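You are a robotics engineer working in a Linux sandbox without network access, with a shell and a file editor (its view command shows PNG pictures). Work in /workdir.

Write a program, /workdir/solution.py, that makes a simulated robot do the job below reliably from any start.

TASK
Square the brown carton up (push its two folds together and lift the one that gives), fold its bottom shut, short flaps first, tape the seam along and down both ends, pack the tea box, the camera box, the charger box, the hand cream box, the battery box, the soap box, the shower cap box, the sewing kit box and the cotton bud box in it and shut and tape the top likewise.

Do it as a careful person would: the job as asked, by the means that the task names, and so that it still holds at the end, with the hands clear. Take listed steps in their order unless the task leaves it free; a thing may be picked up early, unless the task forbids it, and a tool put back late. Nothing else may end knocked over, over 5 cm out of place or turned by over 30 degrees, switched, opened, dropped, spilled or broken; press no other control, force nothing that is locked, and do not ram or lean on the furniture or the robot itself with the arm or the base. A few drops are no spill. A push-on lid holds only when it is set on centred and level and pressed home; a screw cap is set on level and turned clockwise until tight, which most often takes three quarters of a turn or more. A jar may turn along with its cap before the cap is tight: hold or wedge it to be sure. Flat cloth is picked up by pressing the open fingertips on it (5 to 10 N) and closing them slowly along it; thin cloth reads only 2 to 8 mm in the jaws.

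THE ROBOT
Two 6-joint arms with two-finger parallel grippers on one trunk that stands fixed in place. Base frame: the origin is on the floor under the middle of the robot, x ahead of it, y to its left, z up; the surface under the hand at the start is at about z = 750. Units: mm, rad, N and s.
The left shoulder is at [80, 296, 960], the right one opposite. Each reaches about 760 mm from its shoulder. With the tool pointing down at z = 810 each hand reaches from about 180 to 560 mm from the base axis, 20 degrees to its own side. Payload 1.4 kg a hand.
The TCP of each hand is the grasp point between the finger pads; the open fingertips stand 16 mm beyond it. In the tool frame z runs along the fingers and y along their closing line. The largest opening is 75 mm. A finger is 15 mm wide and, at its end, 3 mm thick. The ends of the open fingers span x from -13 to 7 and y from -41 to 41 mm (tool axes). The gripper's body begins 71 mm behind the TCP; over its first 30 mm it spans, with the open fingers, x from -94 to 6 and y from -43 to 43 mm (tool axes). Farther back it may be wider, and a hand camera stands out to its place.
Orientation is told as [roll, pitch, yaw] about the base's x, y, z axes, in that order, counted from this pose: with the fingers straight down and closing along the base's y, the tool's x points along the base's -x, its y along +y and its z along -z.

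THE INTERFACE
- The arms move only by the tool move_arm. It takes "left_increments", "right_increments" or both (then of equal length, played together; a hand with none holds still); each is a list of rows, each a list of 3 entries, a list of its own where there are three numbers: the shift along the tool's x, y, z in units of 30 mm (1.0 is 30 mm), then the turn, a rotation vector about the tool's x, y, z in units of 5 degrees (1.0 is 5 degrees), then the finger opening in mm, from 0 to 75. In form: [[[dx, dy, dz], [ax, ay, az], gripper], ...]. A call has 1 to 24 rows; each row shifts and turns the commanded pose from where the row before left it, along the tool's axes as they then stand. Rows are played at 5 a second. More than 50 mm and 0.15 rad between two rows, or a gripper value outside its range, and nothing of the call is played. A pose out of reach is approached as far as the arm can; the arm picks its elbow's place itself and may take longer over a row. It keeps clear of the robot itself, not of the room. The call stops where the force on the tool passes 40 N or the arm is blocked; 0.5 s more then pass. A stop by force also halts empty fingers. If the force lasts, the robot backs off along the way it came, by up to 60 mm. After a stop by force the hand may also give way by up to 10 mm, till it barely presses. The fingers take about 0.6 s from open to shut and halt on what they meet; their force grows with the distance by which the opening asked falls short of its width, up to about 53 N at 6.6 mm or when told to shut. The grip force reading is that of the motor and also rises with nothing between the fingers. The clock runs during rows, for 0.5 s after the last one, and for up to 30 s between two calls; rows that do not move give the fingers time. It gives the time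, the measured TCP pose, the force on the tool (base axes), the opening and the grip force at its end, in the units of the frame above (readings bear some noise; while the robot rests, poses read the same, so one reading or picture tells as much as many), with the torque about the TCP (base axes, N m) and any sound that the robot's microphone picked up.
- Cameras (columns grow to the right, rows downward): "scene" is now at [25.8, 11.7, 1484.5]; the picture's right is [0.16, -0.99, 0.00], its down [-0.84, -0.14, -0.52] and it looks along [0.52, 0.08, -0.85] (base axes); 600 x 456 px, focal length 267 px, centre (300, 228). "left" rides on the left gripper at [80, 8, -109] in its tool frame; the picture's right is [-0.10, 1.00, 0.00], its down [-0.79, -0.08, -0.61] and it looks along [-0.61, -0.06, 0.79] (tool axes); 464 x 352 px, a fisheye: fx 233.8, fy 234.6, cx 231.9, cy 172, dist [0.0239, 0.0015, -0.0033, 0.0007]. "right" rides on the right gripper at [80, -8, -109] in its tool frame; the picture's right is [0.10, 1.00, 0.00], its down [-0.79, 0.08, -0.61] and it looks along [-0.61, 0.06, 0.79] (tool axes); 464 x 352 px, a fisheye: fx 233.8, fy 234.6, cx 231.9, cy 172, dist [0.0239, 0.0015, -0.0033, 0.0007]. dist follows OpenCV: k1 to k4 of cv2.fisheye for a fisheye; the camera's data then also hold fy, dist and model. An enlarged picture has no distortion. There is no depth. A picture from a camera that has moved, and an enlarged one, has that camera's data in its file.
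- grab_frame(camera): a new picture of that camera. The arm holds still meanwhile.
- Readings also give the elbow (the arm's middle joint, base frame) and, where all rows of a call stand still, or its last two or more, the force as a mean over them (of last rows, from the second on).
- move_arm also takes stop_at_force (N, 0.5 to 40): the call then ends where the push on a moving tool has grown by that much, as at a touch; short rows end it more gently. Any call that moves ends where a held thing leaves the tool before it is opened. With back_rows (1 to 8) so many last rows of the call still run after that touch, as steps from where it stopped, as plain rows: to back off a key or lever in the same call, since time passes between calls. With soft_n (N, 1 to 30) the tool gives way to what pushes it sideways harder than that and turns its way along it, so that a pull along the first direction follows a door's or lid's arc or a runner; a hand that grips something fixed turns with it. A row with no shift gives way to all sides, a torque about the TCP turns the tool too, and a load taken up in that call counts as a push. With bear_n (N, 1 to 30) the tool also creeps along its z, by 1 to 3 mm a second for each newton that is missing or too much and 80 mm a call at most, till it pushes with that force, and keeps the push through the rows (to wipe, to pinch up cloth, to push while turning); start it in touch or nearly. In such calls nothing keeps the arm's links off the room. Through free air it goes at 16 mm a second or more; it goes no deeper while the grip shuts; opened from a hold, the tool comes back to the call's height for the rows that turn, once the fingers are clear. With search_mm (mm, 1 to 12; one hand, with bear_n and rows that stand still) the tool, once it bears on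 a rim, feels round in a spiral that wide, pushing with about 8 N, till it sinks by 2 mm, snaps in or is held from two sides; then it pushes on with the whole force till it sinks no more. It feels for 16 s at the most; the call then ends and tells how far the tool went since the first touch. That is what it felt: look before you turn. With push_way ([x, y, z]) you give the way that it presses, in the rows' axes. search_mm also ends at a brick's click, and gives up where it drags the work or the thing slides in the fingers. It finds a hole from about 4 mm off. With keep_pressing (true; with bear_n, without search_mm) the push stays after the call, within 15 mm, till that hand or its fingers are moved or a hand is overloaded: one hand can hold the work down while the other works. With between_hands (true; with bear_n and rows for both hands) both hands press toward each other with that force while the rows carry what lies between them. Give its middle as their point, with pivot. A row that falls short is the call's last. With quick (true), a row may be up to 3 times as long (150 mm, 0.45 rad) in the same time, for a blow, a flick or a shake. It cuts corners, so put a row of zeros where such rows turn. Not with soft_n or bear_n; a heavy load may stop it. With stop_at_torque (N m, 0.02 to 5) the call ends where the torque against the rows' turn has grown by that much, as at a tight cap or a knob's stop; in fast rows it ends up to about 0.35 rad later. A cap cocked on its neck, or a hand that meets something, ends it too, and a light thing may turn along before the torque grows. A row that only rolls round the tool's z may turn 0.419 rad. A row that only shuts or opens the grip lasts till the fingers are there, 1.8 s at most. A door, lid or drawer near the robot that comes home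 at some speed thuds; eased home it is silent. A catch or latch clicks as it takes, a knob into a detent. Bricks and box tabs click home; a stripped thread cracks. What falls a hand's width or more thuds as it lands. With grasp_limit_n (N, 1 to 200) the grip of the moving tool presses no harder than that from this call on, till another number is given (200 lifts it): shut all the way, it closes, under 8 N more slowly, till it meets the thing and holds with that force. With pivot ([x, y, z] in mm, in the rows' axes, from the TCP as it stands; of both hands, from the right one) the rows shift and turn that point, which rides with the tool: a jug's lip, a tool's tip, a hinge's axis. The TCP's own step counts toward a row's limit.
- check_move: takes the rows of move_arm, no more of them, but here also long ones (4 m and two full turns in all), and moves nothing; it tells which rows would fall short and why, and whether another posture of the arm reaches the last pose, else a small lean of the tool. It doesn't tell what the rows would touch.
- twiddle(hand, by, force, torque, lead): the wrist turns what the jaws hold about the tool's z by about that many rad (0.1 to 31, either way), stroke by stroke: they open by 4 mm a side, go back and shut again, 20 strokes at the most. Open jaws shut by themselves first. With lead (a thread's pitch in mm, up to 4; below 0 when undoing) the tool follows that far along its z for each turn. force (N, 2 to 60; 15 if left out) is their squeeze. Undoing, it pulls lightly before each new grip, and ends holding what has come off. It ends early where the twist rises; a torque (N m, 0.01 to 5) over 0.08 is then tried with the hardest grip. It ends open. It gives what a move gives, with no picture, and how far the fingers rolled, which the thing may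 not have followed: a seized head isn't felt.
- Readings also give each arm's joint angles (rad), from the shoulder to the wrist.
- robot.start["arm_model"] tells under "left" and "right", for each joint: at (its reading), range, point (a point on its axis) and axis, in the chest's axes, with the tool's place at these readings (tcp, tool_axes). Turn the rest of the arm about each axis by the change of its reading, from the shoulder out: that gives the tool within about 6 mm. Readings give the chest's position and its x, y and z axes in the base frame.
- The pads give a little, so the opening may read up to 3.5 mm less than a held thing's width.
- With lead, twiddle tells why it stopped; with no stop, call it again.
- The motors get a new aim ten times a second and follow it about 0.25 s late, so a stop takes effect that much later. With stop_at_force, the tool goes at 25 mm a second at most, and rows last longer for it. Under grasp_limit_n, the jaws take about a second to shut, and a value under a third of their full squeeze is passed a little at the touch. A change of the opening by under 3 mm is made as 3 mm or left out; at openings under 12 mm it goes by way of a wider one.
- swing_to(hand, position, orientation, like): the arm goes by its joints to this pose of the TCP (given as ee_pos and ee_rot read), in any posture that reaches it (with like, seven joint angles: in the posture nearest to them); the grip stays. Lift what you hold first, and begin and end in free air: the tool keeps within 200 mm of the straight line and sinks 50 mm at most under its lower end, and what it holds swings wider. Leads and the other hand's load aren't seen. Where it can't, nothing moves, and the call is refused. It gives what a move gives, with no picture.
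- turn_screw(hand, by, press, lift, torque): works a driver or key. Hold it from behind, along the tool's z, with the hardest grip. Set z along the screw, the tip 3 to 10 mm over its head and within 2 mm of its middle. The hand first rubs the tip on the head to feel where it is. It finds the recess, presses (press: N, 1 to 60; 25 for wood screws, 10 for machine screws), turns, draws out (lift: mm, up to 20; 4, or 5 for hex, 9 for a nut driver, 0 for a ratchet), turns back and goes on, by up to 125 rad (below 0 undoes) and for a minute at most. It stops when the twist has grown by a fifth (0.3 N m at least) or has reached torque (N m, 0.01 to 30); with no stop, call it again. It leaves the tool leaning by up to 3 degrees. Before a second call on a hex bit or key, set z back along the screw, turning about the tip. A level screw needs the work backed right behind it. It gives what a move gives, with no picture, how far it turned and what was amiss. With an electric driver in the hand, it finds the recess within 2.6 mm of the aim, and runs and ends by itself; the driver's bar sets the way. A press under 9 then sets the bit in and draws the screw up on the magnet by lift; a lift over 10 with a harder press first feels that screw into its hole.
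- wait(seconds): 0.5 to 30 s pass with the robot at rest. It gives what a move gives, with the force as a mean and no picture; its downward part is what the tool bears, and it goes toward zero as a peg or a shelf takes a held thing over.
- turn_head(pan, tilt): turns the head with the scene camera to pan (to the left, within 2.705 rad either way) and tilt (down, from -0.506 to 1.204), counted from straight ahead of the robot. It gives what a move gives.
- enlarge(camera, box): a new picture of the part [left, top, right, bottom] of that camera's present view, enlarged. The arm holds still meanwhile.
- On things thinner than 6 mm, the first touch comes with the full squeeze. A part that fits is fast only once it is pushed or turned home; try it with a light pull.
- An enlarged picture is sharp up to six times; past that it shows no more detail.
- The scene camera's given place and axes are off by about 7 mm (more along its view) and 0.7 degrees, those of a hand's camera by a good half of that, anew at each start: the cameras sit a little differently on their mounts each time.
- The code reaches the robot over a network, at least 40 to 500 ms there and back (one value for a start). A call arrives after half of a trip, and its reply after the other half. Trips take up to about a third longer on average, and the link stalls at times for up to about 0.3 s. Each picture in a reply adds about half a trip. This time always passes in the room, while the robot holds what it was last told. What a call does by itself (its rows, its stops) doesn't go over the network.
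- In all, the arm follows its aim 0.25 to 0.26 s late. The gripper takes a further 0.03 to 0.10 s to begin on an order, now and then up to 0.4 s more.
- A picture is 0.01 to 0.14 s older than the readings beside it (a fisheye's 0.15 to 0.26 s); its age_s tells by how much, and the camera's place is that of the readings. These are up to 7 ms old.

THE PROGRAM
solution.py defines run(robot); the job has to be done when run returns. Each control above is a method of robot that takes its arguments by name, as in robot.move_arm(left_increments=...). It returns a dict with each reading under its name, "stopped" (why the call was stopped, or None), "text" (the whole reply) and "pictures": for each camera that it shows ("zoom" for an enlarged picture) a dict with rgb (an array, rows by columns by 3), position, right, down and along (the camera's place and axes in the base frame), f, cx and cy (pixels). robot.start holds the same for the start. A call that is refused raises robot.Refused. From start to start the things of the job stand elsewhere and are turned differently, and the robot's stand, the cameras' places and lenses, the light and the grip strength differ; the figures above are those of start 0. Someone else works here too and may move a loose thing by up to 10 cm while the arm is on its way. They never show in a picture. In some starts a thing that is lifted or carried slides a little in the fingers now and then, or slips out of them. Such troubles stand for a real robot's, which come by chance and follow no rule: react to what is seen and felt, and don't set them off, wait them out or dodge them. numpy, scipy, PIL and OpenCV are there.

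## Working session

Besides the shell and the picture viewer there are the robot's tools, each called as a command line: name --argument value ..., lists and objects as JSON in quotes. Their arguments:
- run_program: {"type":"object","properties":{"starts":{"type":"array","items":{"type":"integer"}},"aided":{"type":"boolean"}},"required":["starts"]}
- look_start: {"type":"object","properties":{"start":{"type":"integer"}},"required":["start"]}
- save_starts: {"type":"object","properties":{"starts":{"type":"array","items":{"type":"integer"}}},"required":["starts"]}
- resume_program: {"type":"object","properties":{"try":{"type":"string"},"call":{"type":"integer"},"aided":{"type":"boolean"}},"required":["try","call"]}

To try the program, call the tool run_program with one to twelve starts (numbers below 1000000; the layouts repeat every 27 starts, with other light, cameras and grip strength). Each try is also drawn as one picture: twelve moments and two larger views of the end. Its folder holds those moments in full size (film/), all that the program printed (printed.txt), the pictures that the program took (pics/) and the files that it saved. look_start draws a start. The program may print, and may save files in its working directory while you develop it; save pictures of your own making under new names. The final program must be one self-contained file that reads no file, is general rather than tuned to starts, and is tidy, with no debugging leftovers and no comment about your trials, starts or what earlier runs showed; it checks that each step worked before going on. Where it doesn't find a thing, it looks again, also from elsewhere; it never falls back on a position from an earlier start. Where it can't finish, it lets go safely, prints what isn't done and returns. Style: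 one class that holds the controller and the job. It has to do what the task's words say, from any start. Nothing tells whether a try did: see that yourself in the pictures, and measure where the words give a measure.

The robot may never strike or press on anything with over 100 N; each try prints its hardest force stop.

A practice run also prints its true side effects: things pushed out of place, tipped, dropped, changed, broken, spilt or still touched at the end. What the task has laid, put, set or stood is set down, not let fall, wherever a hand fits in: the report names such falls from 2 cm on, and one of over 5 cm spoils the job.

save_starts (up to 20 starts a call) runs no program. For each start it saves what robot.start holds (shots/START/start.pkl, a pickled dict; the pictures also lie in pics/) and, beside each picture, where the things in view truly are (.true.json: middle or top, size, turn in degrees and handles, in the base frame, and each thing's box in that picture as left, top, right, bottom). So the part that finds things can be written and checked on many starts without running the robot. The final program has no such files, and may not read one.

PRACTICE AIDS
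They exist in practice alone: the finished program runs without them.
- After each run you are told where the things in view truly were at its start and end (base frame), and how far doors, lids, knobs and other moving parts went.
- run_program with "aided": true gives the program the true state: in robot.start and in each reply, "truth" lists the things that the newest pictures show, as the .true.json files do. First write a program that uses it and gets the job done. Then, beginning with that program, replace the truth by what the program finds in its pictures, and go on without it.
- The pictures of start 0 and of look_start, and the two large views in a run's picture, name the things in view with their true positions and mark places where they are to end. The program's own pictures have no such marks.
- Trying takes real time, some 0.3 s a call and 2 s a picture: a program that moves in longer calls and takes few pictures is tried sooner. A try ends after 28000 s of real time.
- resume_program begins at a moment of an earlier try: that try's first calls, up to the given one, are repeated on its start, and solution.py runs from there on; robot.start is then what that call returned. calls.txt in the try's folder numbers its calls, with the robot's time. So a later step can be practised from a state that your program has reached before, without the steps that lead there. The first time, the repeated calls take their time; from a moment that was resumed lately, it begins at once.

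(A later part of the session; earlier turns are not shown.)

```bash
cd /workdir && for d in runs/119_*; do echo == $d; grep -n "TROUBLE\|Trouble\|Not done\|packed and\|STOP\|Error\|tape heard" $d/log.txt | cut -c1-190; done
```

```text
== runs/119_start1000
55:308 tape heard True covered 1.00
87:TROUBLE 463 pack:1920
88:Trouble: cannot pack the charger box
101:TROUBLE 548 pack:1920
102:Trouble: cannot pack the charger box
115:TROUBLE 633 pack:1920
116:Trouble: cannot pack the charger box
129:TROUBLE 718 pack:1920
130:Trouble: cannot pack the charger box
133:Not done: packing the boxes, shutting and taping the top.
== runs/119_start1001
14:STOP 55 stopped in row 6 (left hand): the force on the tool passed its limit at 40 N (the readings are from after the 
17:TROUBLE 55 clear_work_area:1805 shift_box:1789 put:1757 move:606 play:679 halt:694
18:Trouble: stopped in row 6 (left hand): the force on the tool passed its limit at 40 N (the readings are from after the stop)
29:STOP 62 stopped in row 3 (left hand): the arm was blocked; the commanded pose is now the measured one
44:STOP 76 stopped in row 19 (left hand): the arm was blocked (forearm on something outside); the commanded pose is now t
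47:TROUBLE 76 clear_work_area:1805 shift_box:1789 put:1757 move:606 play:679 halt:694
48:Trouble: stopped in row 19 (left hand): the arm was blocked (forearm on something outside)
54:STOP 83 stopped in row 3 (left hand): the arm was blocked (forearm on something outside); the commanded pose is now th
69:STOP 96 stopped in row 20 (left hand): the arm was blocked (forearm on something outside); the commanded pose is now t
72:TROUBLE 96 clear_work_area:1805 shift_box:1789 put:1757 move:606 play:679 halt:694
73:Trouble: stopped in row 20 (left hand): the arm was blocked (forearm on something outside)
84:STOP 103 stopped in row 3 (left hand): the arm was blocked; the commanded pose is now the measured one
117:STOP 147 stopped in row 13 (left hand): the arm was blocked (forearm on something outside); the commanded pose is now t
120:TROUBLE 147 clear_work_area:1805 shift_box:1789 put:1757 move:606 play:679 halt:694
121:Trouble: stopped in row 13 (left hand): the arm was blocked (forearm on something outside)
139:STOP 167 stopped in row 17 (right hand): the held thing left the tool; the commanded pose is now the measured one
163:Not done: clearing the work area, squaring the carton, shutting and taping the bottom, turning the carton over, packing the boxes, shutting and taping the top.
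== runs/119_start1002
58:342 tape heard True covered 1.00
140:TROUBLE 712 <lambda>:1962 close:1483 tape:1464 see_standing:843 see_carton:835
141:Trouble: cannot make out the carton
146:TROUBLE 724 see_anew:854 see_squared:847 see_carton:835
147:Trouble: cannot make out the carton
152:TROUBLE 736 see_anew:854 see_squared:847 see_carton:835
153:Trouble: cannot make out the carton
158:TROUBLE 748 see_anew:854 see_squared:847 see_carton:835
159:Trouble: cannot make out the carton
162:Not done: shutting and taping the top.
== runs/119_start1003
10:TROUBLE 33 take_stock:873 see_flat:857 see_carton:835
11:Trouble: cannot make out the carton
16:TROUBLE 56 take_stock:867 see_flat:857 see_carton:835
17:Trouble: cannot make out the carton
22:TROUBLE 79 take_stock:867 see_flat:857 see_carton:835
23:Trouble: cannot make out the carton
28:TROUBLE 102 take_stock:867 see_flat:857 see_carton:835
29:Trouble: cannot make out the carton
30:Not done: finding the things, laying the tape gun ready, clearing the work area, squaring the carton, shutting and taping the bottom, turning the carton over, packing the boxes, shutting 
== runs/119_start1006
54:289 tape heard True covered 1.00
121:STOP 594 stopped in row 5 (left hand): the held thing left the tool; the commanded pose is now the measured one
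124:STOP 609 stopped in row 6 (left hand): the held thing left the tool; the commanded pose is now the measured one
139:TROUBLE 663 <lambda>:1962 close:1483 tape:1459 start_tape:1417 see_roller:1399
140:Trouble: cannot see the roller of the tape gun
142:TROUBLE 678 <lambda>:1962 close:1476 erect:1201 pinch_short_flaps:1236 swing:612 move:598 leg:636
143:Trouble: the left hand cannot reach [ 505. -159.  974.]
145:TROUBLE 687 <lambda>:1962 close:1476 erect:1201 pinch_short_flaps:1236 swing:612 move:598 leg:636
146:Trouble: the left hand cannot reach [ 505. -159.  974.]
148:TROUBLE 696 <lambda>:1962 close:1476 erect:1201 pinch_short_flaps:1236 swing:612 move:598 leg:636
149:Trouble: the left hand cannot reach [ 505. -159.  974.]
152:Not done: shutting and taping the top.
== runs/119_start1007
70:388 tape heard True covered 1.00
170:TROUBLE 827 <lambda>:1962 close:1483 tape:1459 start_tape:1417 see_roller:1399
171:Trouble: cannot see the roller of the tape gun
182:893 tape heard True covered 1.00
183:TROUBLE 893 <lambda>:1962 close:1483 tape:1470
184:Trouble: the tape does not cover the seam and both ends
186:TROUBLE 907 <lambda>:1962 close:1480 fold_long_flaps:1325 pinch_long_flap:1309 check_pinch:1156
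187:Trouble: the left hand does not hold its flap
189:TROUBLE 921 <lambda>:1962 close:1480 fold_long_flaps:1325 pinch_long_flap:1309 check_pinch:1156
190:Trouble: the left hand does not hold its flap
193:Not done: shutting and taping the top.
== runs/119_start1009
63:344 tape heard True covered 1.00
150:759 tape heard True covered 1.00
154:The carton is packed and taped.
== runs/119_start1011
58:321 tape heard True covered 1.00
143:717 tape heard True covered 1.00
144:TROUBLE 717 <lambda>:1962 close:1483 tape:1470
145:Trouble: the tape does not cover the seam and both ends
147:TROUBLE 731 <lambda>:1962 close:1480 fold_long_flaps:1325 pinch_long_flap:1309 check_pinch:1156
148:Trouble: the left hand does not hold its flap
150:TROUBLE 747 <lambda>:1962 close:1480 fold_long_flaps:1325 pinch_long_flap:1309 check_pinch:1156
151:Trouble: the left hand does not hold its flap
153:TROUBLE 761 <lambda>:1962 close:1480 fold_long_flaps:1325 pinch_long_flap:1309 check_pinch:1156
154:Trouble: the left hand does not hold its flap
157:Not done: shutting and taping the top.
```

```bash
cd /workdir && cat src/b_motion.py src/c_look.py
```

```text
class Packer:
    """The controller and the job. A step that cannot be done raises RuntimeError."""

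    def __init__(self, robot):
        self.robot = robot
        self.reading = robot.start
        self.sounds, self.boxes, self.fixtures, self.tried, self.stacks = [], {}, {}, Counter(), Counter()
        self.gun, self.gun_home, self.headroom, self.astray, self.taken = None, None, 1025, set(), {}
        self.squared = self.taped = self.upright = False
        self.offset = {hand: np.zeros(6) for hand in HANDS}
        self.mount = {camera: np.zeros(6) for camera in (*HANDS, 'scene')}
        self.trim = {hand: np.zeros(6) for hand in HANDS}
        self.felt = {hand: np.zeros(6) for hand in HANDS}
        self.drift = {hand: np.zeros(6) for hand in HANDS}
        self.contact = {hand: TIP for hand in HANDS}
        self.load = {hand: (0.0, ZERO) for hand in HANDS}
        self.sent = {hand: self.read_pose(hand) for hand in HANDS}
        self.want = {hand: way(*self.pose(hand), min(75.0, self.opening(hand))) for hand in HANDS}

    # ---------------------------------------------------------------- readings

    def call(self, control, **arguments):
        reply = getattr(self.robot, control)(**arguments)
        if 'left_ee_pos' in reply:
            self.reading = reply
        self.sounds += [line for line in reply['text'].split('\n') if line.startswith('heard')]
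        return reply

    def read_pose(self, hand):
        R = Rotation.from_euler('xyz', self.reading[hand + '_ee_rot']).as_matrix() @ DOWN
        return vec(*self.reading[hand + '_ee_pos']), R

    def joints(self, hand):
        return inverse(hand, *self.read_pose(hand))[0] + self.offset[hand] + self.felt[hand] - PLAY * self.drift[hand]

    def pose(self, hand):
        return forward(hand, self.joints(hand))

    def opening(self, hand):
        return self.reading[hand + '_opening']

    # ---------------------------------------------------------------- motion

    def filled(self, hand, path):
        ways = [self.want[hand]]
        for step in path if isinstance(path, list) else [path]:
            ways.append(tuple(old if new is None else new for old, new in zip(ways[-1], step)))
        return ways

    def move(self, step=30, by_joints=False, fragile=False, pressing=False, **paths):
        """Takes the hands through their waypoints together."""
        ways = {hand: self.filled(hand, path) for hand, path in paths.items()}
        rows = {hand: [] for hand in ways}
        for i in range(1, max(map(len, ways.values()))):
            legs = {hand: (w[min(i - 1, len(w) - 1)], w[min(i, len(w) - 1)]) for hand, w in ways.items()}
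            count = 1
            for hand, (a, b) in legs.items():
                p, R = forward(hand, self.leg(hand, a, b, 16, by_joints))
                angle = norm(rotvec(R[1:] @ R[:-1].transpose(0, 2, 1))).max()
                count = max(count, 16 * norm(np.diff(p, axis=0)).max() / step, 16 * angle / min(0.13, step / 130),
                            norm(b[3] - a[3]) / 4, 4 * (abs(b[2] - a[2]) > 2))
            count = int(np.ceil(count - 0.01))
            for hand, (a, b) in legs.items():
                q = self.leg(hand, a, b, count, by_joints)
                rows[hand] += [(q[k], b[2], a[3] + (b[3] - a[3]) * k / count) for k in range(1, count + 1)]
        self.play(rows, fragile, pressing)

    def swing(self, step=42, **paths):
        """A longer move through free air, after which what was learnt at the last place no longer holds."""
        for hand in paths:
            self.trim[hand], self.felt[hand] = np.zeros((2, 6))
        self.move(step, by_joints=True, **paths)
        for hand in self.astray & set(paths):
            self.astray.remove(hand)
            self.restate(hand)

    def restate(self, hand):
        """Gives a hand its commanded pose outright, which is known only roughly after a call that ended early."""
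        p, R = self.sent[hand]
        try:
            self.call('swing_to', hand=hand, position=p.tolist(), like=self.reading[hand + '_joint angles'],
                      orientation=Rotation.from_matrix(R @ DOWN).as_euler('xyz').tolist())
        except self.robot.Refused:
            self.astray.add(hand)

    @staticmethod
    def leg(hand, a, b, count, by_joints):
        share = np.linspace(0, 1, count + 1)[:, None]
        if by_joints:
            q, margin = inverse(hand, np.array([a[0], b[0]]), np.array([a[1], b[1]]))
            q = q[0] + share * (q[1] - q[0])
        else:
            R = a[1] @ Rotation.from_rotvec(share * rotvec(a[1].T @ b[1])).as_matrix()
            q, margin = inverse(hand, a[0] + share * (b[0] - a[0]), R)
        if margin[1:].min() < min(margin[0], 0) - 0.06:
            raise RuntimeError(f'the {hand} hand cannot reach {np.round(b[0])}')
        return np.clip(q, LOW, HIGH)

    def aims(self, hand, rows):
        """The poses to command for rows of (joints, grip, force), allowing for softness and friction."""
        q = np.array([row[0] for row in rows])
        weight, centre = self.load[hand]
        extra = give(hand, q, np.array([row[2] for row in rows]), self.contact[hand])
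        extra += give(hand, q, weight * Z, centre) + self.trim[hand] - self.offset[hand] - self.felt[hand]
        last = inverse(hand, *self.want[hand][:2])[0]
        for i, now in enumerate(q):
            self.drift[hand] = np.clip(self.drift[hand] + (now - last) / 0.003, -1, 1)
            extra[i] += (LAG + PLAY) * self.drift[hand]
            last = now
        return list(zip(*forward(hand, np.clip(q + extra, LOW + 0.003, HIGH - 0.003))))

    def play(self, rows, fragile, pressing):
        """Sends rows to the arms. A lost grip ends it only if fragile, a jolt only if not pressing."""
        total = len(next(iter(rows.values())))
        done = stops = 0
        while done < total:
            part = {hand: rows[hand][done:done + 20] for hand in rows}
            aims = {hand: self.aims(hand, part[hand]) for hand in part}
            steps, source = self.increments(aims, part)
            for first in range(0, len(source), 24):
                reply = self.call('move_arm', **{hand + '_increments': steps[hand][first:first + 24] for hand in part})
                short = re.findall(r'(left|right) hand out of reach.*?row (\d+).*?short by ([\d.]+) mm', reply['text'])
                halt = re.search(r'row (\d+)', reply['stopped'] or '')
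                row = int(halt[1]) if halt else int(short[0][1]) if short else 24
                last = source[min(first + row, len(source)) - 1]
                if short or reply['stopped']:
                    break
            for hand in part:
                q, grip, force = part[hand][last]
                self.want[hand] = (*forward(hand, q), grip, force)
                self.sent[hand] = aims[hand][last]
            done += last + 1
            if reply['stopped']:
                stops += 1
                self.astray.update(HANDS)
                self.sent = {hand: self.read_pose(hand) for hand in HANDS}
                harmless = not fragile if 'left the tool' in reply['stopped'] else pressing and 'force' in reply['stopped']
                if stops > 3 or not harmless:
                    self.halt(reply['stopped'].split(';')[0])
                for hand in HANDS:
                    rows.setdefault(hand, [(inverse(hand, *self.want[hand][:2])[0], *self.want[hand][2:])] * total)
                done -= 1
            elif short:
                for hand, _, _ in short:
                    self.astray.add(hand)
                    extra = inverse(hand, *self.sent[hand])[0] - part[hand][last][0]
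                    self.sent[hand] = forward(hand, self.joints(hand) + extra)
                if max(float(gap) for _, _, gap in short) > 25:
                    self.halt('a hand could not get there')

    def halt(self, reason):
        for hand in HANDS:
            self.want[hand] = way(*self.pose(hand), self.want[hand][2])
        raise RuntimeError(reason)

    def increments(self, aims, rows):
        """Commanded poses as rows of move_arm, split where too long, and the pose that each row leads to."""
        steps, source, last = {hand: [] for hand in aims}, [], dict(self.sent)
        for i in range(len(next(iter(aims.values())))):
            gaps = {hand: (aims[hand][i][0] - last[hand][0], rotvec(last[hand][1].T @ aims[hand][i][1]))
                    for hand in aims}
            count = int(max(max(norm(shift) / 49, norm(twist) / 0.148) for shift, twist in gaps.values())) + 1
            source += [i] * count
            for hand, (shift, twist) in gaps.items():
                for k in range(count):
                    R = last[hand][1] @ Rotation.from_rotvec(twist * k / count).as_matrix()
                    steps[hand].append([(R.T @ shift / count / 30).tolist(),
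                                        (np.degrees(twist) / count / 5).tolist(), float(rows[hand][i][1])])
                last[hand] = aims[hand][i]
        return steps, source

    def miss(self, hand):
        """From where the hand's working point is to where it is wanted."""
        (p, R), (q, Q) = self.pose(hand), self.want[hand][:2]
        return q - p + (Q - R) @ self.contact[hand]

    def retrim(self, hand):
        """Trims the commands of a hand in free air by what its joints miss, and gives that."""
        miss = inverse(hand, *self.want[hand][:2])[0] - self.joints(hand)
        sent = inverse(hand, *self.sent[hand])[0]
        self.trim[hand] = np.clip(self.trim[hand] + np.clip(0.9 * miss, LOW - sent, HIGH - sent), -0.1, 0.1)
        return miss

    def settle(self, *hands, tolerance=2.5):
        """Brings hands in free air to read where they are wanted."""
        for _ in range(3):
            off = [hand for hand in hands if norm(self.miss(hand)) > tolerance]
            if not off:
                return
            for hand in off:
                self.drift[hand] = np.clip(self.drift[hand] + self.retrim(hand) / 0.008, -1, 1)
            self.move(**dict.fromkeys(off, way()))

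    def feel(self, hand, normal, limit=15):
        """Corrects a hand's readings by the face that it presses on, which is where the hand is wanted."""
        p, R = self.pose(hand)
        shift = normal * np.clip(self.miss(hand) @ normal, -limit, limit)
        self.felt[hand] = self.felt[hand] + inverse(hand, p + shift, R)[0] - inverse(hand, p, R)[0]

    def shifted(self, hand, shift, grip=None):
        return way(self.want[hand][0] + shift, None, grip)

    def withdrawn(self, hand, distance):
        p, R = self.want[hand][:2]
        return loose_way(hand, p - distance * R[:, 2], R)

    def relax(self):
        """Takes the strain out of both arms: they are to stay where they are."""
        self.move(**{hand: way(*self.pose(hand)) for hand in HANDS})

    # ---------------------------------------------------------------- looking

    def view_of(self, camera, picture):
        """The picture with its camera's corrected pose, and the robot marked as hiding things."""
        view, mount = make_view(picture), self.mount[camera]
        if camera == 'scene':
            view = view._replace(position=view.position + view.axes @ mount[:3], axes=view.axes @ spin(mount[3:]))
        else:
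            (read_p, read_R), (p, R) = self.read_pose(camera), self.pose(camera)
            view = view._replace(position=p + R @ (read_R.T @ (view.position - read_p) + mount[:3]),
                                 axes=R @ spin(mount[3:]) @ read_R.T @ view.axes)
        for hand in HANDS:
            p, R = self.pose(hand)
            finger, other, body, camera_part = hand_parts(self.opening(hand))
            for part in finger, other, grid((-97, 0), (-75, 75), (-62, -90)):
                hide(view, p + part @ R.T)
            if hand != camera:
                ball = unit(grid(*[(-1, -0.4, 0.4, 1)] * 3)) * 55
                wrist, elbow = p - R @ vec(44, 0, 200), vec(*self.reading[hand + '_elbow'])
                for part in (p + body @ R.T, p + np.r_[camera_part, [(0, 0, -120)]] @ R.T,
                             np.r_[wrist + ball, elbow + ball], np.r_[elbow + ball, arm_base(hand) + ball]):
                    hide(view, part)
        return view

    def look(self, camera):
        return self.view_of(camera, self.call('grab_frame', camera=camera)['pictures'][camera])

    def zoom(self, centre, radius):
        """The head camera's enlarged view of a place."""
        whole = 2 * self.head.middle + 1
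        half = whole / whole[0] * min(self.head.focal[0] * radius / norm(centre - self.head.position) * 1.35, whole[0] / 2)
        middle = np.clip(project(self.head, centre), half, whole - half)
        reply = self.call('enlarge', camera='scene', box=[int(edge) for edge in (*(middle - half), *(middle + half))])
        return self.view_of('scene', reply['pictures']['zoom'])

    def spot_box(self, view, name, sides=1):
        """The best match for a box in a view, and its score: where it was, lying anywhere free, or tipped over."""
        was, tint = self.boxes.get(name), self.table_tint if view.dist is None else ground_tint(view)
        best = None, 0
        if was:
            box, score = fit_box(view, was, (5, 5, 0, 5))
            best = box, 1.25 * score * likeness(view, name, box, tint)
        taken = [block for other, block in self.obstacles(name).items() if other != 'flat']
        for side in range(sides * (best[1] < 1.2)):
            box, score = find_box(view, name, np.roll(BOXES[name], side) / 2, self.table, tint, taken)
            if box and was:
                score *= 0.8 if norm(box.centre - was.centre) < 130 else 0.7
            best = max(best, (box, score * (0.85 if side else 1)), key=lambda match: match[1])
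        return best

    def find_boxes(self, *needed):
        """Looks for the boxes on the table. Those that are not needed keep their places if they are hidden."""
        best = dict.fromkeys((*self.boxes, *needed), (None, 0))
        for attempt in range(4):
            views = [self.zoom(vec(*place, TABLE), 270 + 40 * attempt) for place in ((480, 270), (560, -110))]
            views += [self.look(hand) for hand in HANDS if attempt and self.boxes]
            for view, name in product(views, best):
                if 'carton' in self.fixtures:
                    hide(view, corners(self.fixtures['carton'], (-0.9, 0.9), (-0.9, 0.7), (0, 0.95)))
                if best[name][1] < 1.4 and (name in needed or not attempt):
                    best[name] = max(best[name], self.spot_box(view, name, 3 if attempt else 1), key=lambda match: match[1])
            found = {name: box for name, (box, score) in best.items() if score > 0.9 - 0.07 * attempt * (name in needed)}
            if set(needed) <= set(found):
                return self.boxes.update(found)
            self.park(aside=(60, -60, -120, 0)[attempt])
        raise RuntimeError('cannot find the ' + ', '.join(set(needed) - set(found)) + ' box')

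    def see_carton(self, place, spread, *states):
        """Finds the carton near a place (x, y, yaw, shear) in one of the states (lying, upright, folds); sets the frame."""
        place, spread = np.insert(vec(*place), 2, TABLE), np.insert(vec(*spread), 2, 0) + 0.01
        shifts = np.pad(np.r_[[ZERO], 45 * heading(np.arange(0, 360, 90))], ((0, 0), (0, 6)))
        for attempt in range(4):
            guesses = [(state[:2], np.r_[place, state[2]]) for state in states]
            view = self.zoom(np.mean([carton_panels(x[None], stance) for stance, x in guesses], (0, 1, 2, 3)), 200 + 2 * spread[0])
            brown = brownness(view, self.table_tint)
            fit = fit_carton(view, brown, *guesses[0], spread)
            if len(states) > 1 or fit.quality < 0.74:
                fit = max((fit_carton(view, brown, stance, x + shift, spread) for stance, x in guesses for shift in shifts),
                          key=lambda each: each.explained)
            self.report_carton(guesses[0][1], fit)
            if fit.quality > 0.66 - 0.03 * attempt and norm(fit.x[:2] - place[:2]) < 60:
                break
            place[:2], spread[[0, 1, 3]], spread[5:] = fit.x[:2], (45, 45, 15), np.minimum(2 * spread[5:], 25)
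        else:
            raise RuntimeError('cannot make out the carton')
        (self.lying, self.upright), self.centre, self.shear, self.folds = fit.stance, fit.x[:3], fit.x[4], fit.x[5:]
        shift = -85 * cos(self.shear) * heading(fit.x[3] - 90) if self.lying else (98.6 if self.upright else 182.6) * Z
        self.set_frame(self.centre + shift, fit.x[3])

    def see_standing(self, folds, doubt, moved=12):
        """Finds the standing carton again, given how doubtful its folds and its place are."""
        spread = moved, moved, moved / 2.5, 0 if self.taped else moved / 2.4, *np.broadcast_to(doubt, 4)
        self.see_carton((*self.origin[:2], self.yaw, 90), spread, (False, self.upright, folds))

    def see_squared(self, *states, doubt=3):
        """Finds the squared carton when it may have slid or tipped into one of the states."""
        self.see_carton((*self.origin[:2], self.yaw, 90), (22, 22, 9, 0 if self.taped else 20, *[doubt] * 4), *states)

    def see_anew(self):
        """Finds out how the squared carton is after a mishap."""
        states = [(False, self.upright, folds) for folds in (OPEN, SPLAYED, CREASED, (85, 85, 0, 40), (85, 85, 40, 40), SHUT)]
        if not self.stacks:
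            states += [(True, self.taped, OPEN), (False, self.taped, OPEN)]
        self.see_squared(*states, doubt=14)

    def see_flat(self, centre, spread):
        self.see_carton((*centre[:2], 0, 2), (spread, spread, 18, 0, *OPEN), (True, False, OPEN))
        self.flat = self.fixtures['flat'] = Block(self.at(85, 0, 0), self.yaw, vec(136, 205, 12))

    def take_stock(self):
        """Finds the boxes and the carton, and calibrates the arms and cameras on the boxes."""
        self.rise()
        self.call('turn_head', pan=0, tilt=1.0)
        self.head = self.look('scene')
        self.table, self.table_tint = find_table(self.head)
        self.find_boxes(*BOXES)
        self.see_flat(vec(450, -170), 80)
        ahead, left = heading(self.table.yaw), heading(self.table.yaw + 90)
        middle = self.table.centre + (self.origin @ left) * left
        self.fixtures['leaflet'] = Block(middle + 275 * ahead, self.table.yaw, vec(50, 220, 300))
        self.fixtures['wall'] = Block(middle + 630 * left, self.table.yaw, vec(600, 50, 600))
        self.calibrate({hand: self.survey(hand) for hand in HANDS})
        self.see_flat(self.flat.centre, 15)
        self.lane = np.clip(self.origin[1] - 30, -130, -75)

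    # ---------------------------------------------------------------- calibration

    def vantage(self, hand, pitch, roll):
        """The pose with that wrist from which the hand's camera sees most of the boxes near by."""
        p = grid(np.arange(340, 620, 30), SIDE[hand] * np.arange(-30, 330, 30), (915,))
        out = heading(bearing((p - arm_base(hand)).T))
        R = tool_axes(out * cos(pitch) - Z * sin(pitch), -out) @ turn(Z, roll * SIDE[hand])
        local = (np.array([box.centre for box in self.boxes.values()]) - p[:, None]) @ R - vec(80, 0, -109)
        tilt, aside = np.degrees(np.arctan2(-local[..., 0], local[..., 2])), np.abs(unit(local)[..., 1])
        worth = (tilt > 2) * (tilt < 45) * (aside < 0.65) * np.where(tilt > 28, 0.4, 1) * 300 / np.maximum(norm(local), 260)
        best = np.argmax(worth.sum(1) - 0.1 * self.awkwardness(hand, '', p, R, 75)[0])
        return way(p[best], R[best], 75)

    def sightings(self, view):
        """Where the boxes in a hand camera's view are, as the camera's present pose has it."""
        def outline(box):
            return box.centre + EDGES[:, ::3].reshape(-1, 3) * box.half @ turn(Z, -box.yaw)

        def open_to_view(name, box):
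            rays = outline(box) + np.linspace(0, 0.5, 12)[:, None, None] * (view.position - outline(box))
            free = np.min([gap(other, rays).min(0) for key, other in self.boxes.items() if key != name], 0) > 0
            return (free * sample(view.clear, project(view, outline(box)))).mean()

        def score(x, reach):
            Q = spin(x[:, :3])
            return sum(box_score(view, box.half, view.position + x[:, 3:] + Q @ (box.centre - view.position),
                                 Q @ turn(Z, box.yaw), reach) for box in near.values())

        near = {name: box for name, box in self.boxes.items()
                if norm(box.centre - view.position) < 480 and open_to_view(name, box) > 0.5}
        if len(near) < 2:
            return {}
        x = climb(score, np.zeros(6), (2.5, 2.5, 2.5, 8, 8, 6), 20, 240)[0]
        Q = spin(x[:3])
        given, view = view, view._replace(position=view.position - Q.T @ x[3:], axes=Q.T @ view.axes)
        fits = {name: fit_box(view, box, (3, 3, 3, 3)) for name, box in near.items() if open_to_view(name, box) > 0.8}
        return {name: given.position + Q @ (box.centre - view.position) for name, (box, score) in fits.items() if score > 1}

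    def survey(self, hand):
        """What the hand's camera sees of the boxes and of its own fingertips, in the tool frame."""
        seen, views = [], []
        for pitch, roll in (80, 0), (72, -85), (52, 0), (66, 70):
            self.swing(**{hand: self.vantage(hand, pitch, roll)})
            view, (p, R) = self.look(hand), self.pose(hand)
            views.append(view.sharp[..., 2])
            seen += [(self.joints(hand), name, RANGE * (point - view.position) @ R) for name, point in self.sightings(view).items()]
        guesses = project(view, p + FINGERTIPS @ R.T)
        pixels = np.array([fingertip_pixel(np.max(views, 0), guess) for guess in guesses])
        tips = sight(view, pixels) @ view.axes.T @ R if abs(np.diff((pixels - guesses)[:, 1])) < 6 else np.zeros((2, 3))
        self.park(hand)
        return seen, tips, (view.position - p) @ R

    def calibrate(self, surveys):
        """Finds the errors of the joints' readings and of the three cameras' mounts."""
        def boxes(error):
            eye, rays = self.head.position + self.head.axes @ error[:3], centres - self.head.position
            rays = rays @ self.head.axes @ spin(error[3:]).T @ self.head.axes.T
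            return dict(zip(self.boxes, eye + rays * (centres[:, 2:] - eye[2]) / rays[:, 2:]))

        def residuals(x):
            places, parts = boxes(x[:6]), []
            for hand, error in zip(HANDS, x[6:].reshape(2, 12)):
                seen, tips, eye = surveys[hand]
                joints, names, rays = map(np.array, zip(*seen))
                p, R = forward(hand, joints + np.radians(error[:6]))
                eye, rays = eye + error[6:9], rays @ spin(error[9:]).T
                miss = np.einsum('nji,nj->ni', R, [places[name] for name in names] - p) - eye - rays
                miss -= 0.75 * unit(rays) * (miss * unit(rays)).sum(1, keepdims=True)
                parts += [miss * 90 / norm(rays)[:, None], 2 * np.cross(FINGERTIPS - eye, tips @ spin(error[9:]).T)]
            return np.concatenate(parts)

        centres = np.array([box.centre for box in self.boxes.values()])
        x = refine(residuals, vec(4, 4, 9, *[0.4] * 3, *[0.45, 0.6, 0.8, 1.3, 1.3, 1.6, 5, 3, 6, 0.3, 0.3, 0.3] * 2))
        if np.median(norm(residuals(x))) > 2:
            raise RuntimeError('the cameras do not agree on where the boxes are')
        self.mount['scene'] = x[:6]
        self.boxes = {name: self.boxes[name]._replace(centre=centre) for name, centre in boxes(x[:6]).items()}
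        for hand, error in zip(HANDS, x[6:].reshape(2, 12)):
            self.offset[hand], self.mount[hand] = np.radians(error[:6]), error[6:]
            self.want[hand] = way(*self.pose(hand), self.want[hand][2])
```

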